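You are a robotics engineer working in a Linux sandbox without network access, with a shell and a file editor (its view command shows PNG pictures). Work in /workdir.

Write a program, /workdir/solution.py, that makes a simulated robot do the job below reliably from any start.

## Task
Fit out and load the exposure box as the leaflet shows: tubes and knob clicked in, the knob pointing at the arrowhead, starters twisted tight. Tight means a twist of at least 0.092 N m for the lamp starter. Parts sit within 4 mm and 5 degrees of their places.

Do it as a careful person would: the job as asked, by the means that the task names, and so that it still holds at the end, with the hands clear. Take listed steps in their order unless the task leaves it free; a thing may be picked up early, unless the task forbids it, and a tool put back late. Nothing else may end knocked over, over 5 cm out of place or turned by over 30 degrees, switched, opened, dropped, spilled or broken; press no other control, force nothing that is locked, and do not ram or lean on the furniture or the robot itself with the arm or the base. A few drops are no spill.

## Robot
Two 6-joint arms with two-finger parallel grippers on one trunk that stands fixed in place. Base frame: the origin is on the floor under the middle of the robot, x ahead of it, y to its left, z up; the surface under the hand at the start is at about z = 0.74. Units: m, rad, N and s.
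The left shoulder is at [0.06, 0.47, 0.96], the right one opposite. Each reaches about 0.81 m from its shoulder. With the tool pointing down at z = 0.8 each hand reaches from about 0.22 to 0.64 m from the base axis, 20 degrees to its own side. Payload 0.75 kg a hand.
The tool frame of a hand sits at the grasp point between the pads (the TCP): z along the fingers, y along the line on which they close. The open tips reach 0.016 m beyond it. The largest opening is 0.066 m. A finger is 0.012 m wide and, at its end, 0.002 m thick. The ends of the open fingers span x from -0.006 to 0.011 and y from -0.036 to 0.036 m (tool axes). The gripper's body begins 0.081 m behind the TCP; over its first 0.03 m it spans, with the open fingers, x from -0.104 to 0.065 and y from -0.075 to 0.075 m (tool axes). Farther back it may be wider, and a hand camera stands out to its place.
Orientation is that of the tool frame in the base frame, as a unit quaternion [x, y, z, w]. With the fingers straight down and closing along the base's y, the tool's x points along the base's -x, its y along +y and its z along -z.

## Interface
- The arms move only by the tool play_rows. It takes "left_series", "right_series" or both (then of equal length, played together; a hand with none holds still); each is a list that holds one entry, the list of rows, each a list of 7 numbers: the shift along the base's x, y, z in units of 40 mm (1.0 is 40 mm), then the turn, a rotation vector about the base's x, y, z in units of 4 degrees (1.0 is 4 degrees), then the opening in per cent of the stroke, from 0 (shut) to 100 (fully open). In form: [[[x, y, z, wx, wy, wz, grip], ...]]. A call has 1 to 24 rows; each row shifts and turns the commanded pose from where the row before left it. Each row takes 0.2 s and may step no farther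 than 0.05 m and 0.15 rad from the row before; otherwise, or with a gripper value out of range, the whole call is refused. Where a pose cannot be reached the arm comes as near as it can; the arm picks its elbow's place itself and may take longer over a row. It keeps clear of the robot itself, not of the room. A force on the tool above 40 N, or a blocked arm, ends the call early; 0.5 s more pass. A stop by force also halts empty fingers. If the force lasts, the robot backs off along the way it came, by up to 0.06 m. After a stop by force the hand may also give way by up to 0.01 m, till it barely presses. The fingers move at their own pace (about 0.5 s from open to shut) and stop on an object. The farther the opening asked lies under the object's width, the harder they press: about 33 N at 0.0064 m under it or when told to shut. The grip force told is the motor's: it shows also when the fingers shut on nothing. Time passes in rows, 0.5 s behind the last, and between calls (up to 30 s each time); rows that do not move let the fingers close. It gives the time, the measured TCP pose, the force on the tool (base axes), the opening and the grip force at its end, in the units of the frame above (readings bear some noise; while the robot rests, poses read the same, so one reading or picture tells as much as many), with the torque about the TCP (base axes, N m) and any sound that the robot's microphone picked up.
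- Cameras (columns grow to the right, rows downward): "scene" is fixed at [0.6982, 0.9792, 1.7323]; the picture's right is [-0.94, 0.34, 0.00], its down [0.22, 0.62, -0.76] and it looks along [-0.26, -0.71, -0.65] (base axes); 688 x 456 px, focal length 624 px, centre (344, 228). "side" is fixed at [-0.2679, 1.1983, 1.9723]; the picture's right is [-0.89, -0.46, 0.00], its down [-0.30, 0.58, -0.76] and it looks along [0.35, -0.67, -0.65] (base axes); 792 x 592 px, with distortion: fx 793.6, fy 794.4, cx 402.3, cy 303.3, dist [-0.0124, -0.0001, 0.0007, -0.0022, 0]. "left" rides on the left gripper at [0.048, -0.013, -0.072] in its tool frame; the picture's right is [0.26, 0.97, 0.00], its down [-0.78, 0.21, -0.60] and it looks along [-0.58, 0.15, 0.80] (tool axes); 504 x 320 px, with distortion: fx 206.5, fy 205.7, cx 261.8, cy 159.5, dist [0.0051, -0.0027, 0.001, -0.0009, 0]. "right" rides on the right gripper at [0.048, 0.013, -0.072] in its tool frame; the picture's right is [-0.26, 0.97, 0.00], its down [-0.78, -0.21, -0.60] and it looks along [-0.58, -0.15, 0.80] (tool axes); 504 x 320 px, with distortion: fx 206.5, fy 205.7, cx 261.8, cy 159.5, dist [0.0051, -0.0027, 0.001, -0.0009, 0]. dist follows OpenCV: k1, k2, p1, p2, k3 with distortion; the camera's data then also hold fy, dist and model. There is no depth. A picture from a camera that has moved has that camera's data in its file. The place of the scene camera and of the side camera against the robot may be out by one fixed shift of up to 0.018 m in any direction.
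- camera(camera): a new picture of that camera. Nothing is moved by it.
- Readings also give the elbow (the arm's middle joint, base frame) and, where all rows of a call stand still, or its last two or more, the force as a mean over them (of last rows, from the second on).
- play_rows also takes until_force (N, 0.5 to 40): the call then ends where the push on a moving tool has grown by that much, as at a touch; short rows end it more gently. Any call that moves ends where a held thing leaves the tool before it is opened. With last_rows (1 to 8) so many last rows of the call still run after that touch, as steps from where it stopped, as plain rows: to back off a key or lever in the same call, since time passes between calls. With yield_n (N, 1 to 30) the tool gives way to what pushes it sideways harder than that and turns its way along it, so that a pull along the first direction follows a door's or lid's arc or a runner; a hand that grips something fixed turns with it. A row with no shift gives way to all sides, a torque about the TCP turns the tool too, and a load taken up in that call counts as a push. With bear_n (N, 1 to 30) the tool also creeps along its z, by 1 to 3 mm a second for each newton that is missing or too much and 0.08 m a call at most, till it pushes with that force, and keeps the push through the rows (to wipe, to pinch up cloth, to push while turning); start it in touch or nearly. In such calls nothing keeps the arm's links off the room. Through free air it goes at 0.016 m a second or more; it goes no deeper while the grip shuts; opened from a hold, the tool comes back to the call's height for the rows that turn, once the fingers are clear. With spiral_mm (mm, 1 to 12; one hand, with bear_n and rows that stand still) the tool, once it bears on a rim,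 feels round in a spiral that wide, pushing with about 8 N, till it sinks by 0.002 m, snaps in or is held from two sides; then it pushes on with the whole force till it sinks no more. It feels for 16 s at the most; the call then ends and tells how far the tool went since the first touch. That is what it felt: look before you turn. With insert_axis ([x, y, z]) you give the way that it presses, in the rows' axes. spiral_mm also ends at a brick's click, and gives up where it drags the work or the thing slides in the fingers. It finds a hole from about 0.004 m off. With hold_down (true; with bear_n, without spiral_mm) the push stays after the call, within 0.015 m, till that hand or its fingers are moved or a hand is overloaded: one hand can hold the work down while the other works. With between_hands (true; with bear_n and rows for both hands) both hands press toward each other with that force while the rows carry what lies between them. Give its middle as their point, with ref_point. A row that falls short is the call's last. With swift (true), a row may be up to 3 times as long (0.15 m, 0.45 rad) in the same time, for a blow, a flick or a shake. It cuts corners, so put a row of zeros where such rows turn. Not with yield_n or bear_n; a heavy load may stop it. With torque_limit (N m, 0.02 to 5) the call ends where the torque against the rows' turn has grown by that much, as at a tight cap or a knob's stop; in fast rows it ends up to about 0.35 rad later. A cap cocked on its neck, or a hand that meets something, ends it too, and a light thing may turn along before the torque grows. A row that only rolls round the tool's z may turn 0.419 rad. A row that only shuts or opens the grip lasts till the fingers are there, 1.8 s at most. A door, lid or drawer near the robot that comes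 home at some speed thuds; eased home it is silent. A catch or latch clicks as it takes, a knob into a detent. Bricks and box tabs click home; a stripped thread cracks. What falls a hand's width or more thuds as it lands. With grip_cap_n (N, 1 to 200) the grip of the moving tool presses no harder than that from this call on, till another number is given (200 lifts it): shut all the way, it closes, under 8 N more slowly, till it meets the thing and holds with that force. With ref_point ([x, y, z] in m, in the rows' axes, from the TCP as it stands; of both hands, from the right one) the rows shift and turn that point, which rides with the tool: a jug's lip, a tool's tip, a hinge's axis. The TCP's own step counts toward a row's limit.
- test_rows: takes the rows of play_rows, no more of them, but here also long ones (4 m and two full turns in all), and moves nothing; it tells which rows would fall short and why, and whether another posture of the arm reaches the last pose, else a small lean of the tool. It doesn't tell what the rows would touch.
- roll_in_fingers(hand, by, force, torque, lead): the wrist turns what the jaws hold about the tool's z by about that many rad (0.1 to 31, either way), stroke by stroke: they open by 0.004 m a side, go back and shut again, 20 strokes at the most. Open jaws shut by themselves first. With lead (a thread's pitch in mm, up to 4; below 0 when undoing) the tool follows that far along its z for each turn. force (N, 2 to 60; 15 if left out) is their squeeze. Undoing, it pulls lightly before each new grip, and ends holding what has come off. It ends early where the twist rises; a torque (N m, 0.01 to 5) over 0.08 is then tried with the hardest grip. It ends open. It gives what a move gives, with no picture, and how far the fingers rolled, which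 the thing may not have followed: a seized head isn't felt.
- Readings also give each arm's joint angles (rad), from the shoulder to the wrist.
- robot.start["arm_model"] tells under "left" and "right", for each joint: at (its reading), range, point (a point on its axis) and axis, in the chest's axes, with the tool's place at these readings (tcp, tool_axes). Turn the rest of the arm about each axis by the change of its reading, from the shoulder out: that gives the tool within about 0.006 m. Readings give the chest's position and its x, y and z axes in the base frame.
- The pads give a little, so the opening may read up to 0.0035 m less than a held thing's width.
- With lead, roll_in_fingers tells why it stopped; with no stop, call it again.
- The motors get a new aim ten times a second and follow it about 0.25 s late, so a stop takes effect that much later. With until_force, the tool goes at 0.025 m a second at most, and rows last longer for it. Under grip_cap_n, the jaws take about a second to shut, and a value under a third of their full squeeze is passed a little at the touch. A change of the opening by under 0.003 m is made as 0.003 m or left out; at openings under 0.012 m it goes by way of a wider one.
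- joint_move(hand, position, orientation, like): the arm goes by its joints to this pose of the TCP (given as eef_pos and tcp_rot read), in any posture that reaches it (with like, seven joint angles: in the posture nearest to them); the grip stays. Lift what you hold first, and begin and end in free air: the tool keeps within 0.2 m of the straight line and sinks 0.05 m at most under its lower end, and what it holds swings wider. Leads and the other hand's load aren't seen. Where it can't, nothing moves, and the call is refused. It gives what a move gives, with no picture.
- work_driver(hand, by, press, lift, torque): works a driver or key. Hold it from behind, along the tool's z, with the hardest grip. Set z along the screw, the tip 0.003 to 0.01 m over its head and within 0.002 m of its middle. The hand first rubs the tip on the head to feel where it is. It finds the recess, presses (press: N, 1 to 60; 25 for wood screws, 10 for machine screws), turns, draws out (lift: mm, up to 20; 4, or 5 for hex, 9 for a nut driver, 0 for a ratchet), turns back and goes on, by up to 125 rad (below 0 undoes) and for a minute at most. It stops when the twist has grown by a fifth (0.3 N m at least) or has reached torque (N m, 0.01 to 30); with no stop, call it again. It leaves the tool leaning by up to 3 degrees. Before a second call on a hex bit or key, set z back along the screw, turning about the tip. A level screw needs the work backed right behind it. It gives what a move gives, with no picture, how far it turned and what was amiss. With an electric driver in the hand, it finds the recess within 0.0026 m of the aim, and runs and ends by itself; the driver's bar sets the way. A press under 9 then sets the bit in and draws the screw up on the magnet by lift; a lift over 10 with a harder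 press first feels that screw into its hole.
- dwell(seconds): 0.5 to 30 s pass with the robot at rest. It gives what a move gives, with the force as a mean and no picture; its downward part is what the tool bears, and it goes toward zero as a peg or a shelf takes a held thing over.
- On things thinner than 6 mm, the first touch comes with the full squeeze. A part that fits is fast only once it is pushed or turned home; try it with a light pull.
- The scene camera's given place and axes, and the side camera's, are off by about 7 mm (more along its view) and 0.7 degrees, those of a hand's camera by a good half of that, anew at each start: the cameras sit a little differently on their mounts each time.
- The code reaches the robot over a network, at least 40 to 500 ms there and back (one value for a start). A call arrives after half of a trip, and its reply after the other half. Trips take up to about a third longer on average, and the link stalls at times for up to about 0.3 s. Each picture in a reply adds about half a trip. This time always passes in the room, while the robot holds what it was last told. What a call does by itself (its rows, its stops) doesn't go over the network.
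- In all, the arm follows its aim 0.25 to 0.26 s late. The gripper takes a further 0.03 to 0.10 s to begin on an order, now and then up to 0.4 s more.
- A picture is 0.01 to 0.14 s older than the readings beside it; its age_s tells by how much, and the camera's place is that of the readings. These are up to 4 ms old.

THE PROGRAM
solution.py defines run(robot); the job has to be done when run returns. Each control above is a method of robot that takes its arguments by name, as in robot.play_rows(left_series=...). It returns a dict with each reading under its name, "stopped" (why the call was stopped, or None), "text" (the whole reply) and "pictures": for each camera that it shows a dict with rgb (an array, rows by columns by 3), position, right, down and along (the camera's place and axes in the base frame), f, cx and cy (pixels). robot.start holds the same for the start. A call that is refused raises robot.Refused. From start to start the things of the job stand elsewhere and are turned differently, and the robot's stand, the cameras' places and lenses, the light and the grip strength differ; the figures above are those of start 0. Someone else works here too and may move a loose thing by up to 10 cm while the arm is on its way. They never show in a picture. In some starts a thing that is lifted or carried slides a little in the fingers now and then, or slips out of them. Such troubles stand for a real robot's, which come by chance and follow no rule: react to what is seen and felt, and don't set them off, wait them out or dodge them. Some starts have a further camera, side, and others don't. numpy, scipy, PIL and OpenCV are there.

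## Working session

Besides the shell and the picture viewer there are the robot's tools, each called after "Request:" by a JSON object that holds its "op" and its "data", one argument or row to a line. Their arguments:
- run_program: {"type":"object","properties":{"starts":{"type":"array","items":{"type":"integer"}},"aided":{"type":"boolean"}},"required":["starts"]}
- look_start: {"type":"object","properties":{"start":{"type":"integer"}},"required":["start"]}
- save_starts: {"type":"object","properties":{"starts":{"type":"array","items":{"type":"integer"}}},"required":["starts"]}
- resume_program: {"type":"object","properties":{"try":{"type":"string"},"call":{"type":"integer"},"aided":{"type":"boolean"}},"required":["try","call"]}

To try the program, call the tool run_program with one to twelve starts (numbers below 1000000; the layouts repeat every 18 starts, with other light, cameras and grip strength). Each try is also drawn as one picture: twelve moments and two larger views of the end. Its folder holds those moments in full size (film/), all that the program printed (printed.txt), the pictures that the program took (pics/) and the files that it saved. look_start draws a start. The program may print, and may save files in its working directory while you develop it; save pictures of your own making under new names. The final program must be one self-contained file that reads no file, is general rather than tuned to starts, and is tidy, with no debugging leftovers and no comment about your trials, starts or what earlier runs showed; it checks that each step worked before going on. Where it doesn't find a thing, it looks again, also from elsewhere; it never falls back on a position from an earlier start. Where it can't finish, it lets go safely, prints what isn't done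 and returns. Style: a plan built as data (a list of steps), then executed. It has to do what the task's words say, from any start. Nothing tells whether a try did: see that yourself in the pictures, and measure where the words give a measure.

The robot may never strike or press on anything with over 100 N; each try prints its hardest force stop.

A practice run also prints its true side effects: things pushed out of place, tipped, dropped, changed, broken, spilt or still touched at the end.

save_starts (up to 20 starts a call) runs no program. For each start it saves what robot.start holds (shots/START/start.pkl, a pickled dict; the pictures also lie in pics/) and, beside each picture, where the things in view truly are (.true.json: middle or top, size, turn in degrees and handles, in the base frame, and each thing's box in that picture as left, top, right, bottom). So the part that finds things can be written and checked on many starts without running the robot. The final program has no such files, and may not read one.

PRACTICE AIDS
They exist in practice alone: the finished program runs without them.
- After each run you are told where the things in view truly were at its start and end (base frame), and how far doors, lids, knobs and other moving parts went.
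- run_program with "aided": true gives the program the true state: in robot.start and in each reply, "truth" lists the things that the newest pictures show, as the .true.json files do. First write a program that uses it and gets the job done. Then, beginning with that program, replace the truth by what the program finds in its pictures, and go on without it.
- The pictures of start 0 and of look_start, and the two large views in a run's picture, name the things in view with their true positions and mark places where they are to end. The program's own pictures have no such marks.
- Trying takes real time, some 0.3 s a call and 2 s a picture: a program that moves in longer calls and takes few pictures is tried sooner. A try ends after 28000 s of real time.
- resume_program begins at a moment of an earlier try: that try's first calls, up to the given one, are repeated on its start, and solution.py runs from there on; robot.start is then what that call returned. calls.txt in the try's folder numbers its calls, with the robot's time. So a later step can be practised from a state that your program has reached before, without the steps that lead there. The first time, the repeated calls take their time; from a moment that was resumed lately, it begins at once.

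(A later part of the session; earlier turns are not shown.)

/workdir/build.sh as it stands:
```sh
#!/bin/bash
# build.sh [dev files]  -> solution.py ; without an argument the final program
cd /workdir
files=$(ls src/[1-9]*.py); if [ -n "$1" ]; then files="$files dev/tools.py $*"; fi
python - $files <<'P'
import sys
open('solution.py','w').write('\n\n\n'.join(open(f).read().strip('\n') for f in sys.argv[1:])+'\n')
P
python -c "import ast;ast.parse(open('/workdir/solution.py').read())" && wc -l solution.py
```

```bash
cd /workdir; cat src/65* src/70*
```

```text
# ---------------------------------------------------------------------------------------------------------------
# Finding the things, and the arms' own errors
# ---------------------------------------------------------------------------------------------------------------

AHEAD = shift(z=60)
ARM_SPREAD = np.r_[np.array([1, 1.5, 1.5, 3, 3, 3]) * DEG, [5, 5, 8], [0.3 * DEG] * 3]
# Looks as (x, y, distance, heading in degrees): at the table for the left arm, at the box in its own frame.
FIRST_LOOKS = [(430, 0, 430, 0), (430, 0, 430, 180), (600, 0, 430, 180), (600, 150, 430, 180), (430, 250, 430, 90),
               (430, -250, 430, 270), (650, -150, 430, 0), (300, 0, 430, 180)]
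BOX_LOOKS = [(0, -20, 280, 180), (0, -90, 190, 250), (0, 60, 200, 180), (-20, -90, 160, 130), (0, 40, 170, 90),
             (0, -60, 200, 20), (20, 40, 170, -40), (0, -90, 170, -90)]
TABLE_LOOKS = [(600, 170, 300, 180), (620, 420, 300, 180), (450, 420, 300, 180), (430, 260, 330, 270),
               (280, 420, 300, 180), (260, 260, 330, 250), (250, 60, 300, 180)]


def calibrate(arms, box):
    """Solves for the joints' zeros, the shoulders' poses and the box's place from all sightings of the box."""
    tables = [[np.array(column) for column in zip(*arm.sightings)] for arm in arms]
    spread = np.r_[np.tile(ARM_SPREAD, len(arms)), 100, 100, 0.5]

    def unpack(x):
        x = x * spread
        return ([(part[:6], displaced(arm.told_base, part[6:])) for arm, part in zip(arms, x[:-3].reshape(-1, 12))],
                displaced(box.pose, np.r_[x[-3:-1], 0, 0, 0, x[-1]]))

    def residuals(x):
        (errors, box_pose), parts = unpack(x), [x]
        for arm, (zero, base), (joints, cameras, weights) in (row for row in zip(arms, errors, tables) if row[2]):
            misses = to_vector(inverse(base @ forward(joints + zero) @ AHEAD) @ box_pose @ cameras
                               @ inverse(arm.mount) @ AHEAD)
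            misses = (weights @ misses[..., None])[..., 0]
            parts.append((misses / (1 + (misses ** 2).sum(1, keepdims=True) / 25) ** 0.25).ravel())
        return np.concatenate(parts)

    errors, box.pose = unpack(least_squares(residuals, np.zeros(len(spread))).x)
    for arm, (zero, base) in zip(arms, errors):
        arm.zero, arm.base = zero, base


def sight_box(arms, arm, room, view):
    """Fits the box to a picture, if enough of it shows, and learns from that."""
    shape, pose = room.box.shape, room.box.pose
    view.pose = arm.pose(view.joints) @ arm.mount
    if agreement(view, shape, pose)[1] < (0.25 if arm.sightings else 0.5):
        return
    if len(arm.sightings) < 3:
        poses = [displaced(pose, [0, 0, 0, 0, 0, angle * DEG]) for angle in np.linspace(-15, 15, 11)]
        pose = best_match(view, shape, poses, 25 if arm.sightings else 60, 21)[1]
    pose, met = fit(view, shape, pose, (10, 10, 15, 0.08, 0.08, 0.08), reaches=(14, 10, 6, 4, 3, 2.5))
    if met.mean() > 0.26:
        points, _, normals, _, _ = visible_edges(view, shape, pose, ())
        slopes = edge_slopes(view, transform(pose, points), normals, view.pose @ inverse(arm.mount) @ AHEAD)
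        doubt = inverse(slopes.T @ slopes / 12 + 1e-4 * np.eye(6)) + np.diag(np.repeat([0.4, 0.15 * DEG], 3) ** 2)
        arm.sightings.append((view.joints, inverse(pose) @ view.pose, np.linalg.cholesky(inverse(doubt)).T))
        calibrate(arms, room.box)


def find_box(view):
    for seed in patches_of(view, 'box'):
        pose, score, seen = search(view, 'box', seed)
        if score > LOOKS['box'].enough and seen > 0.6:
            return shift(*place(pose)[:2]) @ turn(Z, np.arctan2(pose[Y, X], pose[X, X]))
    return None


def find_leaflet(views, box):
    """The leaflet leans back behind the box; its foot and sides are sought as borders between paper and table."""
    inner = np.array([(0, y, 12) for y in range(-195, 196, 15)]
                     + [(0, y, z) for y in (-198, 198) for z in range(20, 130, 12)], float)
    outer = inner + np.where(inner[:, 2:] == 12, (10, 0, -22), np.sign(inner) * (0, 24, 0))
    best, spans = (0.0, box.pose @ shift(x=280)), np.array([200, 240, 0.6])
    for count in 25, 9, 9:
        x, y, angle = (np.linspace(-span, span, count) for span in spans)
        poses = combine(best[1] @ shift(*np.meshgrid(x, y)), turn(Z, angle[::1 + count // 20]))
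        inside, outside = (transform(poses @ turn(Y, 36 * DEG), points) for points in (inner, outer))
        score = sum((sample(view.colour('paper') * view.free, view.project(inside))
                     * sample(view.colour('table') * view.free, view.project(outside))).mean(1) for view in views)
        best, spans = (score.max(), poses[score.argmax()]), spans * 3 / count
    return best[1] @ turn(Y, 36 * DEG) if best[0] > 0.6 else None


def survey(arms, room):
    """Finds the box and the leaflet from high up, then lets each arm look at the box and over its side."""
    first, views = arms[-1], []
    for arm in arms:
        arm.drive(rows_through([arm.joints, raised(arm, arm.joints, 300), raised(arm, PARKED, 300)], 38))
    for x, y, distance, heading in FIRST_LOOKS:
        if view := look(first, room, (x, y, 0), distance, heading * DEG, floor=285):
            views.append((first, view))
            if not room.all('box') and (pose := find_box(view)) is not None:
                room.things.append(Thing('box', pose, True))
            if room.all('box'):
                sight_box(arms, first, room, view)
        if len(first.sightings) >= 2 and len(views) >= 3:
            if (pose := find_leaflet(reposed(views), room.box)) is not None:
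                room.things.append(Thing('leaflet', pose, True))
                break
    if not first.sightings:
        raise Failure('the box was not found')
    for arm in arms[::-1]:
        for number, (x, y, distance, heading) in enumerate(BOX_LOOKS * 2):
            if number >= len(BOX_LOOKS) and len(arm.sightings) >= 6:
                break
            point = transform(room.box.pose, [(x, y, 30)])[0]
            distance, floor = (distance, 90) if arm.sightings else (300, 170)
            if view := look(arm, room, point, distance, -heading * DEG * arm.outward, 0.4, floor):
                views.append((arm, view))
                sight_box(arms, arm, room, view)
        for x, y, distance, heading in TABLE_LOOKS:
            if view := look(arm, room, (x, y * arm.outward, 0), distance, heading * DEG * arm.outward, floor=120):
                views.append((arm, view))
                sight_box(arms, arm, room, view)
        travel(arm, room, PARKED)
    if (pose := find_leaflet(reposed(views), room.box)) is not None:
        room.things = room.besides(*room.all('leaflet')) + [Thing('leaflet', pose, True)]
    for view in reposed(views)[::-1]:
        room.update(view)
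    if room.missing():
        look_for(arms, room, lambda: not room.missing(), room.missing())


def look_for(arms, room, found, kinds, near=None):
    """Looks over the table from more places, first around a point, until the things are found."""
    spots = np.array([(x, y, 0) for x in (290, 450, 610) for y in (-520, -370, -220, -70, 70, 220, 370, 520)], float)
    if near is None:
        near = np.mean([thing.middle for thing in room.loose()] + [place(room.box.pose)], 0)
    spots = [near * (1, 1, 0)] * 2 + sorted(spots, key=lambda spot: norm(spot - near)) * 2
    for number, spot in enumerate(spots):
        arm = handiest(arms, room, spot)
        if view := look(arm, room, spot, 270, np.pi + (number % 2 + number // 26) * 1.6 * arm.outward, floor=110):
            room.update(view, kinds)
        if found():
            return True
    return False


def follow_box(room, view):
    """Finds whether the box has been shifted, and lets the parts that are fitted in it go along."""
    box, fits = room.box, []
    parts = [thing for thing in room.things if thing.fitted and thing.kind in PARTS]
    for reach in 0, 25, 110:
        poses = [displaced(box.pose, [0, 0, 0, 0, 0, angle]) for angle in np.linspace(-reach, reach, 13) / 200]
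        pose = best_match(view, box.shape, poses, reach, 25)[1] if reach else box.pose
        others = [Thing(part.kind, pose @ inverse(box.pose) @ part.pose) for part in parts]
        fits.append(fit(view, box.shape, pose, (10, 10, 1, 0.003, 0.003, 0.08), None, others, (14, 10, 6, 4, 3, 2.5)))
    pose, met = max(fits, key=lambda result: result[1].sum())
    change = difference(pose, box.pose) * (1, 1, 0, 0, 0, 1)
    if met.mean() > 0.2 and norm(change * (1, 1, 0, 0, 0, 150)) > 1.5:
        motion = displaced(box.pose, change) @ inverse(box.pose)
        for thing in box, *parts:
            thing.pose = motion @ thing.pose


def take_stock(arms, room, kind):
    """Looks again at the box, and at the place where a part of this kind was last."""
    if view := look(handiest(arms, room, room.box.middle), room, room.box.middle, 300, floor=110):
        follow_box(room, view)
        room.update(view, [kind])
    if (spot := room.lost.get(kind)) is not None:
        if view := look(handiest(arms, room, spot), room, spot, 230, floor=110):
            room.update(view, [kind])


def reposed(views):
    """The pictures, with their cameras' poses by what is now known of the arms."""
    for arm, view in views:
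        view.pose = arm.pose(view.joints) @ arm.mount
    return [view for _, view in views]
# ---------------------------------------------------------------------------------------------------------------
# Choosing grasps, and places to set a thing down where one grasp can't take it all the way
# ---------------------------------------------------------------------------------------------------------------

PAD_MIDDLE = 3.0
TILTS = (0, -12, 12, -24, 24, -34, 34)
STEEPEST = 36 * DEG
REGRASP_COST = 1.6


@dataclass(eq=False)
class Grasp:
    """The tool's pose in a thing's frame, and the gap on and around the thing. A makeshift only serves to move it."""
    pose: np.ndarray
    width: float
    opening: float
    cost: float
    makeshift: bool


def grasps(frames, depth, width, opening, cost=0.0, makeshift=False, tilts=TILTS):
    """Grasps down the frames' z that close along their y, with the origin that far beyond the TCP."""
    leans = DOWN @ turn(Y, np.array(tilts) * DEG) @ shift(-PAD_MIDDLE, 0, -depth)
    return [Grasp(pose, width, opening, cost, makeshift) for pose in combine(frames, leans)]


def by_the_bars(x, y, z, width, ways):
    """Grasps on the bars of a frame, best on the middle of a long one."""
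    def bar(places, heading, cost, makeshift):
        frames = combine(combine(ways, np.array([shift(*spot, z) for spot in places])), turn(Z, circle(2) + heading))
        return grasps(frames, 10, width, width + 15, cost, makeshift)
    return (bar([(x, 0)], np.pi / 2, 0, False) + bar([(0, y)], 0, 1.5, True)
            + bar([(x, -y / 3), (x, y / 3)], np.pi / 2, 2.5, True))


ACROSS, BAND = inverse(LYING), shift(z=10)
GRASPS = {
    'tube': (grasps(ACROSS, 11, 16, 28) + grasps(ACROSS, 12.5, 16, 23, 1.0, True)
             + grasps(shift(z=[-27, 27]) @ ACROSS, 12.5, 16, 23, 2.0, True)),
    'starter': (grasps(BAND, 11, 21, 34) + grasps(BAND, 11, 21, 34, 0, True, (-45, 45, -56, 56, -135, 135))
                + grasps(shift(z=[-5, 5]) @ ACROSS, 10, 21, 32, 0.1, True) + grasps(ACROSS, 12.5, 21, 27, 1.5, True)
                + grasps(turn(X, np.pi / 2) @ HALF_TURNS, 10, 36, 46, 1.0, True, [0])
                + grasps(turn(X, np.pi) @ BAND, 11, 21, 34, 0, True)),
    'knob': (grasps(shift(z=11) @ HALF_TURNS, 11, 30, 44)
             + grasps(shift(z=11) @ turn(Z, np.delete(circle(24), [0, 12])), 11, 30, 42, 0.15)),
    'glass': by_the_bars(73, 99, 14.5, 10, HALF_TURNS),
    'screen': by_the_bars(54.5, 80.5, 23, 18, NO_TURN),
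    'pad': grasps(shift(z=38) @ HALF_TURNS, 5, 14, 32) + grasps(shift(z=38) @ turn(Z, circle(4)[1::2]), 7, 49, 62, 0.7),
    'weight': grasps(shift(z=11), 9, 44, 60) + grasps(shift(z=14), 11, 44, 53, 1.0, True),
}
# The turns that leave a thing looking the same, and how many of its ways to rest are passed over for each one tried.
TWINS = {'tube': combine(turn(Z, circle(36)), turn(X, circle(2))), 'starter': turn(Z, circle(24)), 'knob': NO_TURN,
         'glass': NO_TURN, 'screen': HALF_TURNS, 'pad': HALF_TURNS, 'weight': turn(Z, circle(24))}
REST_STEPS = {'tube': 4, 'starter': 2, 'knob': 6, 'glass': 4, 'screen': 3, 'pad': 3, 'weight': 1}


def grasp_costs(arm, room, thing, poses, grasp, opening):
    """For each pose of the thing: how awkward the grasp is there, and the best pose of the tool."""
    tools = poses[:, None] @ TWINS[thing.kind] @ grasp.pose
    tilt = angle_between(tools[..., :3, Z], -UP)
    costs = np.where(tilt < 58 * DEG, (tilt / 0.6) ** 2, np.inf)
    joints = arm.solve(tools[np.isfinite(costs)])
    margin = joint_margin(joints)
    costs[np.isfinite(costs)] += np.where(margin > 0, np.exp(-margin / 0.12), np.inf) + 0.04 * np.abs(joints[:, 5])
    for miss in room.misses:
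        costs += 1.5 * (norm((tools - miss)[..., :3, :] * (25, 25, 25, 1)).max(-1) < 10)
    if len(poses) > 1:
        np.put_along_axis(costs, costs.argsort(1)[:, 6:], np.inf, 1)
    usable = np.isfinite(costs)
    if usable.any():
        centres, radii = hand_spheres(opening)
        spheres = transform(tools[usable], centres)
        radii = radii + 8 * (radii > 0)
        low, free = (spheres[..., Z] - radii).min(1), room.clearance(spheres, radii, [thing], table=False)
        costs[usable] += np.where((free > 0) & (low > -1.5), 2 * np.exp(-np.abs(free) / 2.5) + np.maximum(0.5 - low, 0),
                                  np.inf)
    return costs.min(1), tools[np.arange(len(poses)), costs.argmin(1)]


def resting_places(arms, room, thing, goal):
    """Poses on bare table: some that both arms reach, and some on the way to the goal."""
    spots = GRID[::2, ::3][room.open_table()[::2, ::3]]
    spans = np.array([norm(spots[:, :2] - place(arm.base)[:2]) for arm in arms])
    detour = norm(spots - thing.middle) + 0.5 * norm(spots - place(goal)) + 3 * np.abs(spans.min(0) - 420)
    outline = thing.shape.points[::len(thing.shape.points) // 60]
    places = []
    for ranking, rest in product((spans.max(0), detour), LOOKS[thing.kind].rests[::REST_STEPS[thing.kind]]):
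        poses = shift(*spots[ranking.argsort()[:700]].T) @ rest
        poses = poses[room.on_open_table(transform(poses, 0.9 * outline)).all(-1)]
        poses = poses[room.clearance(transform(poses, outline), 0, [thing], table=False) > 12] if len(poses) else poses
        for _ in range(10 if thing.kind in ('starter', 'weight') and rest[Z, Z] > 0.9 else 3):
            places += list(poses[:1])
            poses = poses[norm(place(poses) - place(poses[:1])) > 35]
    return np.array(places).reshape(-1, 4, 4)


@dataclass
class Leg:
    """One arm takes the thing at a pose of its tool and leaves it at the end pose."""
    arm: Arm
    grasp: Grasp
    tool: np.ndarray
    end: np.ndarray
    last: bool


def next_leg(arms, room, thing, goal):
    """The first leg of the cheapest way to the goal."""
    holds = list(product(arms, GRASPS[thing.kind]))

    def options(poses, useful, spare=None):
        costs, tools = np.full((len(poses), len(holds)), np.inf), np.zeros((len(poses), len(holds), 4, 4))
        for index in np.flatnonzero(useful):
            arm, grasp = holds[index]
            costs[:, index], tools[:, index] = grasp_costs(arm, room, thing, poses, grasp,
                                                           grasp.width + spare if spare else grasp.opening)
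        return costs, tools

    extra = np.array([grasp.cost for _, grasp in holds])
    take, takes = options(thing.pose[None], extra >= 0)
    leave, leaves = options(goal[None], [not grasp.makeshift for _, grasp in holds], 6)
    onward = np.where(angle_between(leaves[..., :3, Z], -UP) < STEEPEST, leave + extra, np.inf)
    if (take + onward).min() > REGRASP_COST and len(places := resting_places(arms, room, thing, goal)):
        relay, relays = options(places, np.isfinite(take[0]) | (extra < 0.5))
        remaining = (relay + onward).min(1)
        remaining = np.minimum(remaining, (relay + extra + (relay + remaining[:, None]).min(0)).min(1) + REGRASP_COST)
        onward = np.vstack([onward, relay + extra + remaining[:, None] + REGRASP_COST])
        leaves = np.vstack([leaves, relays])
    total = take + onward
    if not np.isfinite(total.min()):
        return None
    where, which = np.unravel_index(total.argmin(), total.shape)
    arm, grasp = holds[which]
    return Leg(arm, grasp, takes[0, which], leaves[where, which] @ inverse(grasp.pose), where == 0)
```

```bash
cd /workdir; cat src/80* src/85* src/88* src/90*
```

```text
# ---------------------------------------------------------------------------------------------------------------
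# Taking, carrying and leaving things
# ---------------------------------------------------------------------------------------------------------------

HOVER = 50.0
BETWEEN_PADS = shift(PAD_MIDDLE, 0, 9)


def lifted(pose, height):
    return shift(z=height) @ pose


def has_hold(arm):
    return abs(arm.gap - arm.grasp.width + 1.5) < 4


def carried(arm):
    """The held thing as it stands in the room."""
    return Thing(arm.held.kind, arm.pose() @ arm.held.pose)


def fit_between_pads(view, thing, pads):
    """The pose of a held thing, which may have slid or swung between the pads."""
    shape = LANDMARKS.get(thing.kind, thing.shape)
    if thing.kind == 'glass':
        slides = shift(0, *np.meshgrid(np.arange(-14, 14, 0.4), np.arange(-16, 10, 0.4)))
        if (pose := by_the_sun(view, combine(thing.pose, slides))) is not None:
            return fit(view, shape, pose, (1.5, 0.3, 2, 0.025, 0.02, 0.005), pads, (), (4, 3, 2.5))[0]
    lever = norm(thing.middle - place(pads)) + thing.shape.radius
    swings = pads @ turn(Y, np.array([-2, -1, 1, 2]) * min(5 / lever, 0.12)) @ inverse(pads)
    starts = np.vstack([shift(z=[0, -3, -6, -9]), shift(*np.outer(pads[:3, X], [-5, 5])), swings]) @ thing.pose
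    fits = [fit(view, shape, pose, (2.5, 0.3, 1, 0.008, 2 / lever, 0.01), pads, (), (10, 6, 4, 3, 2.5))
            for pose in starts]
    merits = np.array([(met - 0.15).sum() * max(0.1, 0.5 + agreement(view, shape, pose)[0][0]) for pose, met in fits])
    pose = fits[merits.argmax() if merits.max() > 1.3 * merits[0] + 3 else 0][0]
    return pose @ turn(Z, line_angle(view, pose)) if thing.kind == 'knob' else pose


def look_in_hand(arm):
    """Takes a picture and finds in it how the thing lies between the fingers."""
    if not has_hold(arm):
        raise Setback(f'the {arm.held.kind} is not between the fingers')
    view = arm.view()
    arm.held.pose = inverse(arm.pose()) @ fit_between_pads(view, carried(arm), arm.pose() @ BETWEEN_PADS)
    return view


def resists_pull(arm):
    """Tries with a light pull whether what the fingers grip is fast, and gives way again if it is."""
    start = arm.pose()
    arm.glide(lifted(start, 9), 5, touching=True)
    fast = arm.pose()[Z, 3] < start[Z, 3] + 3.5
    if fast:
        arm.glide(start, touching=True)
    return fast


def let_go(arm, room, spare):
    """Opens the fingers and draws them up; gives the thing."""
    thing = carried(arm)
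    arm.grip(arm.grasp.width + spare)
    arm.held = None
    room.things.append(thing)
    arm.glide(lifted(arm.pose(), HOVER))
    return thing


def lift_out(arm, room):
    """Lifts the held thing, unless it is fast in the box."""
    if arm.held.kind in ('tube', 'starter', 'knob') and room.ground(carried(arm).middle) and resists_pull(arm):
        raise Setback(f'the {let_go(arm, room, 7).kind} is stuck')
    arm.glide(lifted(arm.pose(), 25))


def close_on(arm, room, thing, tool):
    """Comes down around the thing, grips it and lifts it."""
    room.misses.append(tool)
    arm.glide(lifted(tool, 24))
    arm.settle(lifted(tool, 24), tolerance=1.3)
    if arm.glide(tool, 8, touching=True)['stopped'] or arm.pose()[Z, 3] > tool[Z, 3] + 5:
        raise Setback(f'the fingers met something at the {thing.kind}')
    arm.grip(0)
    if not has_hold(arm):
        raise Setback(f'the fingers did not shut on the {thing.kind}')
    miss = to_vector(inverse(arm.pose()) @ tool) * (1, 0, 1, 0, 1, 0)
    arm.held, arm.clicked = Thing(thing.kind, from_vector(miss) @ inverse(arm.grasp.pose)), False
    room.things.remove(thing)
    room.misses.pop()
    arm.source = tool @ inverse(arm.grasp.pose)
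    lift_out(arm, room)


def set_down(arm, room, pose):
    """Leaves the held thing at this pose, on a level."""
    travel(arm, room, arm.solve(lifted(pose @ inverse(arm.held.pose), 30)))
    look_in_hand(arm)
    tool = pose @ inverse(arm.held.pose)
    arm.glide(lifted(tool, 8))
    arm.glide(lifted(tool, -2), 4, touching=True)
    arm.relax()
    thing = let_go(arm, room, arm.grasp.opening - arm.grasp.width)
    thing.pose = shift(*(place(thing.pose) - place(pose))[:2]) @ pose
    room.lost[thing.kind] = thing.middle
    return thing


def put_aside(arms, arm, room):
    """Sets the held thing down where it was taken or, if that was in the box, on the table if there is room."""
    thing, pose = carried(arm), arm.source
    if room.ground(place(pose)) and len(places := resting_places(arms, room, thing, pose)):
        costs, tools = grasp_costs(arm, room, thing, places, arm.grasp, arm.grasp.opening)
        if np.isfinite(costs.min()):
            pose = tools[costs.argmin()] @ inverse(arm.grasp.pose)
    set_down(arm, room, pose)


def choose(arms, room, kind, goal, begun):
    """A loose thing of the kind and its next leg: the one that is under way, else the nearest that can be taken."""
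    if not room.loose(kind) and not look_for(arms, room, lambda: room.loose(kind), [kind], room.lost.get(kind)):
        raise Failure(f'no {kind} was found')
    for thing in sorted(room.loose(kind), key=lambda thing: norm(thing.middle - begun)):
        room.lost[kind] = thing.middle
        if leg := next_leg(arms, room, thing, goal):
            return thing, leg
    raise Setback(f'no grasp takes a {kind} to its place')


def fetch(arms, room, kind, goal):
    """Ends with a thing of the kind in a hand that can take it to the goal; gives that arm and the goal as gripped."""
    begun = place(goal)
    for _ in range(10):
        thing, leg = choose(arms, room, kind, goal, begun)
        arm, planned, begun = leg.arm, thing.pose, thing.middle
        make_way(arms, room, arm)
        arm.grasp, arm.opening = leg.grasp, leg.grasp.opening
        travel(arm, room, arm.solve(lifted(leg.tool, HOVER)))
        room.update(arm.view(), [kind], thing)
        tool = thing.pose @ inverse(planned) @ leg.tool
        change = difference(tool, leg.tool)
        if thing not in room.things or norm(change[:3]) > 8 or norm(change[3:]) > 0.15:
            continue
        close_on(arm, room, thing, tool)
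        if leg.last:
            return arm, leg.end
        begun = set_down(arm, room, leg.end).middle
    raise Setback(f'the {kind} could not be brought')
# ---------------------------------------------------------------------------------------------------------------
# Putting the parts in their places
# ---------------------------------------------------------------------------------------------------------------

TIGHT_READING = 0.16
RUB_REACH, RUB_PUSH = 2.0, 2.0
# Offsets from the aim at which a part is tried, one after the other, till it slips into its guide.
FEELING = [(radius * np.cos(2.4 * k), radius * np.sin(2.4 * k)) for k, radius in enumerate(np.linspace(0, 2.2, 18))]


@dataclass
class Step:
    """A part goes to a pose in the frame of its base.

    It meets its guide at the entry height above that pose and slides down to the rest height; finish does the rest.
    """
    name: str
    kind: str
    base: str
    pose: np.ndarray
    entry: float
    rest: float
    finish: object

    @property
    def fastened(self):
        return self.finish in (click_in, twist_tight)


def base_of(room, step):
    return next(thing for thing in room.all(step.base) if thing.fitted)


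def as_seen(view, room, arm, base):
    """How the picture has the base moved from where it is known: that is what is left of the arm's errors."""
    others = room.besides(base) + ([carried(arm)] if arm.held else [])
    spread = (2, 2, 1.5, 0.005, 0.005, 0.008 if base is room.box else 0.02)
    return fit(view, base.shape, base.pose, spread, view.pose, others, (7, 4, 3, 2.5))[0] @ inverse(base.pose)


def above(arm, goal):
    return carried(arm).pose[Z, 3] - goal[Z, 3]


def sinks_in(arm, step, aim, tool):
    """Lowers the held part by stages for as long as it follows; tells whether it got well into its guide."""
    halfway = (step.entry + step.rest) / 2
    for height in np.unique(np.maximum(step.entry - np.array([5, 12, np.inf]), step.rest - 1.5))[::-1]:
        arm.glide(lifted(tool, height), 4, touching=True)
        if above(arm, aim) > max(height + 2.5, halfway):
            arm.glide(arm.pose(), push=-9 * UP)
        if above(arm, aim) > height + 2.5:
            break
    return above(arm, aim) < halfway


def lower_into(arm, room, step, goal):
    """Brings the held part down into its guide, feeling around for it; gives the goal as the arm has it."""
    lowest = shift(z=arm.held.shape.corners[0, Z]) if step.kind != 'tube' else shift()
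    travel(arm, room, arm.solve(lifted(goal @ inverse(arm.held.pose), step.entry + 22)))
    for x, y in FEELING:
        arm.glide(lifted(goal @ inverse(arm.held.pose), step.entry + 6))
        aim = as_seen(look_in_hand(arm), room, arm, base_of(room, step)) @ goal
        tool = shift(x, y) @ aim @ inverse(arm.held.pose)
        centres, radii = hand_spheres(arm.gap)
        if joint_margin(arm.solve(tool)) < -0.1 or room.clearance(transform(tool, centres), radii) < -3:
            raise Setback(f'the {step.kind} has slid too far in the fingers')
        arm.settle(lifted(tool, step.entry + 5), place(arm.held.pose @ lowest))
        if step.finish is rub_in or sinks_in(arm, step, aim, tool):
            return aim
    raise Setback(f'the {step.kind} did not go into its place')


def lay_in(arm, room, aim):
    """Lets go of a part that its guide holds in place."""
    arm.relax()
    return let_go(arm, room, 8), True


def centre_in(arm, room, aim):
    """Eases a part that has play in its seat off the bottom, centres it and lets go."""
    arm.glide(lifted(arm.pose(), 2), touching=True)
    arm.settle(lifted(aim, above(arm, aim)) @ inverse(arm.held.pose), place(arm.held.pose), 0.7)
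    return let_go(arm, room, 8), True


def rub_in(arm, room, aim):
    """Lowers a part into a seat too shallow to be felt and moves it around, so that it drops off the rim."""
    tool = lifted(aim, -1) @ inverse(arm.held.pose)
    arm.glide(tool, 4, touching=True)
    for way in np.array([(1, 1, 0), (-1, -1, 0), (1, -1, 0), (-1, 1, 0)]) @ aim[:3, :3].T:
        arm.glide(shift(*RUB_REACH * way) @ tool, 2, push=RUB_PUSH * way)
    arm.glide(tool, 2, touching=True)
    return lay_in(arm, room, aim)


def push_till_click(arm, tool):
    for force in 14, 21, 26, 30:
        halfway = shift(*(place(arm.pose()) - place(tool))[:2] / 2) @ tool
        if arm.clicked or arm.glide(halfway, 3, push=-force * UP)['stopped']:
            break
    arm.relax()


def click_in(arm, room, aim):
    """Pushes the part home while it is held, and with the fingertips if it slides in them."""
    push_till_click(arm, aim @ inverse(arm.held.pose))
    thing = let_go(arm, room, 7)
    if not arm.clicked:
        tips = np.array([PAD_MIDDLE, 0, 16])
        top = place(aim) * (1, 1, 0) + UP * transform(aim, thing.shape.points)[:, Z].max()
        tool = shift(*top - place(arm.pose() @ shift(*tips))) @ arm.pose()
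        arm.grip(7 if thing.kind == 'tube' else 12)
        arm.settle(lifted(tool, 10), tips)
        arm.glide(lifted(tool, 2), 4, touching=True)
        push_till_click(arm, tool)
        arm.glide(lifted(arm.pose(), HOVER))
    return thing, arm.clicked


def twisting_stroke(arm, room, thing):
    """The longest run of tool poses, 4 degrees apart, that turn a starter clockwise with a fairly upright tool."""
    tools = thing.pose @ turn(Z, -circle(90)) @ np.array([[grasp.pose] for grasp in GRASPS['starter'][:len(TILTS)]])
    joints = arm.solve(tools)
    centres, radii = hand_spheres(30)
    usable = (joint_margin(joints) > 0.02) & (room.clearance(transform(tools, centres), radii, [thing]) > 1)
    usable &= np.abs(joints - np.roll(joints, -1, 1)).max(-1) < 0.3
    runs = np.cumprod([np.roll(usable, -k, 1) for k in range(36)], 0).sum(0)
    merit = runs - 0.45 * np.abs(TILTS)[:, None] - 0.5 * norm(joints - arm.joints) - 100 * (runs < 4)
    tilt, first = np.unravel_index(merit.argmax(), merit.shape)
    return np.roll(tools[tilt], -first, 0)[:runs[tilt, first] + 1]


def twist_tight(arm, room, aim):
    """Turns the starter, stroke by stroke, well beyond its quarter turn, till the fingers slip on it at its stop.

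    The stop shows in the twist at the wrist or, failing that, in that the starter resists a pull.
    """
    arm.relax()
    thing = let_go(arm, room, 12)
    thing.pose, degrees, signs = aim, 0, 0
    stroke = twisting_stroke(arm, room, thing)
    while degrees < 260 and signs < 2 and len(stroke) > 3:
        travel(arm, room, arm.solve(lifted(stroke[0], 30)))
        tools = as_seen(arm.view(), room, arm, room.box) @ stroke
        arm.settle(lifted(tools[0], 22), place(BETWEEN_PADS), 1.0)
        arm.glide(tools[0], 8, touching=True)
        arm.grip(0)
        if not has_hold(arm):
            raise Setback('the starter is not in its socket')
        tools = tools[1:]
        while len(tools) and signs < 2:
            part, tools = np.split(tools, [max(3, (124 - degrees) // 4)])
            arm.drive(arm.solve(part[::-2][::-1]), push=-5 * UP)
            degrees += 4 * len(part)
            twist = abs(arm.torque @ arm.pose()[:3, Z])
            signs += degrees >= 124 and (twist > TIGHT_READING or degrees > 200 and resists_pull(arm))
        arm.grip(33)
        arm.glide(lifted(arm.pose(), 30))
    arm.glide(lifted(arm.pose(), 20))
    return thing, signs >= 2


def misfit(arm, room, step, thing, goal):
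    """Looks at a part that was let go; gives the shift and turn by which it is off its place."""
    view = (not step.fastened and look(arm, room, thing.middle, 210)) or arm.view()
    moved, others = as_seen(view, room, arm, base_of(room, step)), room.besides(thing)
    results = [scored_fit(view, thing.kind, pose, (3, 3, 2, 0.02, 0.02, 0.08), None, others, (9, 6, 4, 3, 2.5))
               for pose in (moved @ goal, thing.pose)]
    pose, score, _ = max(results, key=lambda result: result[1])
    if score < 0.5 * LOOKS[thing.kind].enough:
        raise Setback(f'the {thing.kind} does not show in its place')
    thing.pose = inverse(moved) @ pose
    return difference(thing.pose, goal)


def carry_out(arms, room, step, leeway):
    """Fetches a part, puts it in and checks it. The leeway, from 0 to 1, eases the check toward the task's limits."""
    arm, goal = fetch(arms, room, step.kind, base_of(room, step).pose @ step.pose)
    thing, done = step.finish(arm, room, lower_into(arm, room, step, goal))
    room.lost[step.kind] = thing.middle
    error = misfit(arm, room, step, thing, goal)
    if not done:
        raise Setback(f'the {step.kind} is not fast')
    if step.fastened:
        limits = np.array([6, 6, 15 * DEG, 4.5 * DEG if step.kind == 'knob' else np.inf])
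    else:
        limits = np.array([2.2 + 1.5 * leeway, 4, 3.5 * DEG, (2.5 + 2 * leeway) * DEG])
    if (np.abs([norm(error[:2]), error[2], norm(error[3:5]), error[5]]) > limits).any():
        raise Setback(f'the {step.kind} is {norm(error[:3]):.1f} mm and {norm(error[3:]) / DEG:.1f} degrees off')
    thing.pose, thing.fitted = goal if step.fastened else thing.pose, True


def clear_hands(arms, room):
    """Leaves the hands empty and clear; what is still held goes back to the table."""
    for arm in arms:
        if arm.held and has_hold(arm):
            lift_out(arm, room)
            put_aside(arms, arm, room)
        elif not is_parked(arm):
            if arm.held:
                room.lost[arm.held.kind], arm.held = carried(arm).middle, None
            arm.grip(max(arm.gap + 10, 30))
            arm.glide(lifted(arm.pose(), 40))
# ---------------------------------------------------------------------------------------------------------------
# The plan, in the leaflet's order
# ---------------------------------------------------------------------------------------------------------------

ATTEMPTS = 7
PLAN = [
    *(Step(f'tube {number}', 'tube', 'box', shift(x, WELL_Y, 22) @ turn(Z, np.pi / 2) @ LYING, 17, 1.5, click_in)
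      for number, x in enumerate(CLIP_XS[::-1], 1)),
    *(Step(f'starter {number}', 'starter', 'box', shift(x, SOCKET_Y, 40.5), 12, 0.5, twist_tight)
      for number, x in enumerate(SOCKET_XS[::-1], 1)),
    Step('knob', 'knob', 'box', shift(*SHAFT, 34.8), 10, 1.5, click_in),
    Step('glass', 'glass', 'box', shift(0, WELL_Y, LEDGE_Z), 5.5, 0, rub_in),
    Step('screen', 'screen', 'box', shift(0, WELL_Y, LEDGE_Z + PANE_Z), 13, 0, centre_in),
    Step('pad', 'pad', 'screen', shift(z=2), 26, 0, centre_in),
    *(Step(f'weight {number}', 'weight', 'pad', shift(0, y, 21), 29, 0, lay_in)
      for number, y in enumerate((PIN_Y, -PIN_Y), 1)),
]
def persist(arms, room, step):
    """Carries out a step, starting over after each setback."""
    for attempt in range(ATTEMPTS):
        try:
            if attempt:
                clear_hands(arms, room)
                take_stock(arms, room, step.kind)
            return carry_out(arms, room, step, min(attempt / 4, 1))
        except Setback as setback:
            print(f'{step.name}, attempt {attempt + 1}: {setback}')
    raise Failure(f'gave up on {step.name}')


def run(robot):
    arms, room, waiting = [Arm(robot, 'left'), Arm(robot, 'right')], Room(), list(PLAN)
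    try:
        survey(arms, room)
        while waiting:
            persist(arms, room, waiting[0])
            print(f'{waiting.pop(0).name}: done')
    except (Failure, robot.Refused) as trouble:
        print(f'Stopped: {trouble}. Not done: {", ".join(step.name for step in waiting)}.')
    try:
        clear_hands(arms, room)
        make_way(arms, room)
    except (Failure, robot.Refused) as trouble:
        print(f'The arms are not parked: {trouble}.')
```

```bash
cd /workdir; cat dev/tools.py dev/all.py dev/e20.py; cat dev/tr.py; ./build.sh dev/all.py && time python dev/mock.py 0 | tail -30
```

```text
# development only
import pickle as _pk, time as _time, sys as _sys, traceback as _tb
np.set_printoptions(precision=0, suppress=True, linewidth=200, legacy="1.25")
def _callers():
    f, out = _sys._getframe(2), []
    while f:
        if f.f_code.co_name not in ('g', 'call', '<lambda>', '<module>'): out.append(f.f_code.co_name)
        if f.f_code.co_name == 'run': break
        f = f.f_back
    return out[::-1]
class Rec:
    def __init__(s, robot):
        s._r = robot; s.start = robot.start; s.Refused = robot.Refused; s.step = 'survey'; s.room = None
        s.log = [('start', {}, s._strip(robot.start), {})]; s.time = 0; s.first = 0; Rec.me = s
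    def _strip(s, r):
        r = dict(r)
        if r.get('pictures'): r['pictures'] = {c: {k: v for k, v in p.items() if k != 'rgb'} for c, p in r['pictures'].items()}
        return r
    def __getattr__(s, name):
        f = getattr(s._r, name)
        def call(**kw):
            r = f(**kw); s.log.append((name, kw, s._strip(r), dict(step=s.step, stack=_callers(), cpu=_time.process_time()))); s.time = r.get('time_s', s.time); return r
        return call
    def tag(s, **kw): s.log[-1][3].update(kw)
    def note(s, *a): s.log[-1][3].setdefault('notes', []).append(' '.join(map(str, a)))
    def save(s): _pk.dump(s.log, open('log.pkl', 'wb'))
def _wrap(cls, name, after):
    f = getattr(cls, name)
    def g(s, *a, **k):
        r = f(s, *a, **k); after(s, r, *a, **k); return r
    setattr(cls, name, g)
def _after(name, after):
    f = globals()[name]
    def g(*a, **k):
        r = f(*a, **k); after(r, *a, **k); return r
    globals()[name] = g
def _things(room): return room and [(t.kind, t.pose, t.fitted) for t in room.things]
_wrap(Arm, 'view', lambda s, v: s.robot.tag(side=s.side, joints=s.joints, gap=s.gap, pose=v.pose, mount=s.mount, zero=s.zero, base=s.base, cast=v.cast, held=s.held and (s.held.kind, s.held.pose), things=_things(s.robot.room)))
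_wrap(Arm, 'command', lambda s, r, aims, **k: s.robot.tag(side=s.side, joints=s.joints, aim=s.aim, aims=np.array(aims), pose=s.pose(), held=s.held and (s.held.kind, s.held.pose)))
_wrap(Arm, 'drive', lambda s, r, path, push=NO_PUSH, **k: s.robot.tag(path=np.array(path), push=push, goal=s.pose(path[-1])))
_wrap(Room, '__init__', lambda s, r: setattr(Rec.me, 'room', s))
_wrap(Room, 'update', lambda s, r, *a, **k: Rec.me.tag(things_after=_things(s)))
_wrap(Setback, '__init__', lambda s, r, text: Rec.me.note('SETBACK', text))
_after('look_in_hand', lambda v, arm: Rec.me.tag(held_after=arm.held.pose))
_after('as_seen', lambda M, view, room, arm, base: Rec.me.tag(as_seen=M))
_after('misfit', lambda r, *a: (Rec.me.note('misfit', *np.round(r[:3], 1), '|', *np.round(r[3:] / DEG, 1)), Rec.me.tag(misfit=r, goal=a[4], thing=(a[3].kind, a[3].pose))))
_after('follow_box', lambda r, room, view: (Rec.me.note('box', *np.round(place(room.box.pose)[:2], 1)), Rec.me.tag(box=room.box.pose)))
_after('next_leg', lambda l, arms, room, thing, *a: Rec.me.note('leg', l and (l.arm.side, GRASPS[thing.kind].index(l.grasp), l.grasp.width, round(angle_between(l.tool[:3, Z], -UP) / DEG), place(thing.pose), place(l.end), l.last)))
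def true_pose(t):
    c = np.array(t['centre']) * 1000 - [0, 0, 740]; a = t['yaw'] * DEG; n = t['name']
    kind = next(k for k in ('box', 'leaflet', 'rest', 'tube', 'starter', 'knob', 'glass', 'screen', 'pad', 'weight', '') if k in n)
    if kind == 'tube' or kind == 'starter' and 60 < t['tilt'] < 120: return kind, shift(*c) @ turn(Z, a) @ LYING
    if kind == 'starter': return kind, shift(*c) @ turn(Y, t['tilt'] * DEG)
    if kind == 'leaflet': return kind, shift(c[0], c[1], 0) @ turn(Z, a + 90 * DEG) @ shift(x=-96.5) @ turn(Y, 36 * DEG)
    return kind, shift(c[0], c[1], c[2] - 500 * t['size'][2]) @ turn(Z, a + 90 * DEG)
def extra(r):
    return [l for l in r['text'].split('\n') if l and not l.startswith(('left_', 'right_', 'time_s', 'chest', 'left joints', 'right joints'))]
def checkpoint(robot, name, arms, room):
    n = len(robot.log) - 1 + robot.first
    _pk.dump((n, [{k: (v.__dict__ if isinstance(v, (Thing, Grasp)) else v) for k, v in a.__dict__.items() if k != 'robot'} for a in arms], {k: ([t.__dict__ for t in v] if k == 'things' else v) for k, v in room.__dict__.items()}), open(f'ck_{n}_{name.replace(" ", "")}.pkl', 'wb'))
    return n
def restore(robot, path):
    robot.first, As, R = _pk.load(open(path, 'rb')); arms = []
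    for d in As:
        a = Arm.__new__(Arm); a.__dict__.update(d); a.robot = robot; a.held = a.held and Thing(**a.held); a.grasp = a.grasp and Grasp(**a.grasp); arms.append(a)
    room = Room(); room.__dict__.update(R); room.things = [Thing(**t) for t in room.things]
    return arms, room
_persist, _run = persist, run
def persist(arms, room, step):
    Rec.me.step = step.name; checkpoint(Rec.me, step.name, arms, room); Rec.me.tag(box=room.box.pose); Rec.me.save()
    return _persist(arms, room, step)
_print = print
def print(*a):
    if not str(a[0]).endswith(': done'): _print(f'[{len(Rec.me.log) - 1}]', *a)
def run(robot):
    robot = Rec(robot)
    try: globals().get('main', _run)(robot)
    finally: robot.save(); _print('time', robot.time, 'cpu', round(_time.process_time()), 'calls', len(robot.log))
# whole program, logged
# glass with deliberate offsets, with and without rubbing; then the rest of the stack
def main(robot):
    global as_seen, RUB_REACH, RUB_PUSH
    arms, room = [Arm(robot, 'left'), Arm(robot, 'right')], Room()
    survey(arms, room); seen = as_seen; step = PLAN[7]
    rng = np.random.default_rng(int(robot.start['left_eef_pos'][0] * 1e4))
    for n, (size, rub) in enumerate([(2.5, 1), (3, 0), (3.5, 1), (2, 0), (2.5, 1), (2, 1)]):
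        a = rng.uniform(0, 6.3); off = shift(size * np.cos(a), size * np.sin(a))
        as_seen = lambda view, room, arm, base: (off if arm.held else np.eye(4)) @ seen(view, room, arm, base)
        RUB_REACH, RUB_PUSH = 2.0 * rub, 2.0 * rub
        robot.step = f'glass {n}'; robot.tag(box=room.box.pose); robot.note('offset', *np.round(place(off)[:2], 1), 'rub', rub)
        try:
            carry_out(arms, room, step, 0)
            room.all('glass')[0].fitted = False
        except Setback as e:
            print(n, e); clear_hands(arms, room); take_stock(arms, room, 'glass')
        robot.save()
    as_seen, RUB_REACH, RUB_PUSH = seen, 2.0, 2.0
    for step in PLAN[7:]: persist(arms, room, step)
    make_way(arms, room)
"""trace: python dev/tr.py RUN [first last | step]"""
exec(open('/workdir/dev/lib.py').read())
np.set_printoptions(precision=1)
run=sys.argv[1]; log=load(run) if run!='mock' else pickle.load(open('/workdir/tmp/log.pkl','rb'))
a=sys.argv[2:]
tb=[true_pose(t)[1] for e in log for t in e[2].get('truth',[]) if 'box' in t['name']]; eb=[t['box'] for *_,t in log if 'box' in t]
W=eb[0]@inverse(tb[0]) if tb and eb else None
def V(v,d=1): return '('+','.join(f'{x:.{d}f}' for x in v)+')'
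if not a:
    last=None
    for i,(n,kw,r,t) in enumerate(log):
        if t.get('step')!=last: last=t.get('step'); print(f"\n{i} t={r.get('time_s',0):.0f} cpu={t.get('cpu',0):.0f} {last}:",end=' ')
        for x in t.get('notes',[]): print(f'[{i}]',x,end=' ')
        if r.get('stopped'): print(f'[{i}] STOP',r['stopped'][:40],end=' ')
    print(); sys.exit()
for i,(n,kw,r,t) in enumerate(log):
    if not (int(a[0])<=i<=int(a[1]) if a[0].isdigit() else t.get('step','').replace(' ','')==a[0]): continue
    st='>'.join(x for x in t.get('stack',[])[-4:] if x not in('command','drive','run','persist','carry_out','view')); s=t.get('side')
    o=f'{i} {s and s[0]} {st}'
    if n=='play_rows' and 'pose' not in t: continue
    if n=='play_rows':
        o+=' '+V(place(t['pose']))
        if 'goal' in t: o+=' err'+V(place(t['pose'])-place(t['goal']))
        if np.any(t.get('push',0)): o+=f" push{-t['push'][2]:.0f}"
        if 'travel' not in st: o+=' F'+V(r[s+'_contact_force'],0)+f" g{1000*r[s+'_finger_gap']:.1f}"
        if 'twist' in st: o+=f" Tz{r[s+'_wrist_torque'][2]:.2f} j6 {t['joints'][5]/DEG:.0f}"
        if t['held'] and 'travel' not in st: o+=' held'+V(place(t['pose']@t['held'][1]))
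        if t['held'] and 'travel' not in st and W is not None and r.get('truth'):
            P=t['pose']@t['held'][1]; T=[(W@true_pose(x)[1],x['tilt']) for x in r['truth'] if true_pose(x)[0]==t['held'][0]]
            if T: M,tl=min(T,key=lambda M:norm(place(M[0])-place(P))); o+=' true'+V(place(M))+f' {tl:.0f}'+(f' yaw{np.arctan2(M[1,0],M[0,0])/DEG:.0f}/{np.arctan2(P[1,0],P[0,0])/DEG:.0f}' if t['held'][0] in('knob','screen','pad','glass') else '')
        o+=' '.join(' '+l[:90] for l in r['text'].split('\n') if l.startswith('heard') or 'reach' in l)+(' STOP '+r['stopped'][:60] if r.get('stopped') else '')
    elif n=='camera':
        if 'as_seen' in t: o+=' seen'+V(place(t['as_seen']@t['pose']@inverse(t['mount']))-place(t['pose']@inverse(t['mount'])))
        if 'held_after' in t:
            d=difference(t['held_after'],t['held'][1]); o+=' inhand'+V(d[:3])+V(d[3:]/DEG)
            if W is not None:
                P=t['pose']@inverse(t['mount'])@t['held_after']; T=[W@M for k,M in map(true_pose,r['truth']) if k==t['held'][0]]
                if T: M=min(T,key=lambda M:norm(place(M)-place(P))); o+=' est-true'+V(place(P)-place(M))+' tilt%.1f'%min(x['tilt'] if true_pose(x)[0]==t['held'][0] and norm(place(W@true_pose(x)[1])-place(M))<.1 else 999 for x in r['truth'])
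    print(o,*[x.replace('array','').replace('np.True_','T').replace('np.False_','F') for x in t.get('notes',[])])
1871 solution.py
time 672.7000000000116 cpu 90 calls 386
real	1m20.882s
user	1m28.925s
sys	0m1.007s
```

```bash
cd /workdir; ./build.sh dev/e20.py
```

```text
1890 solution.py
```

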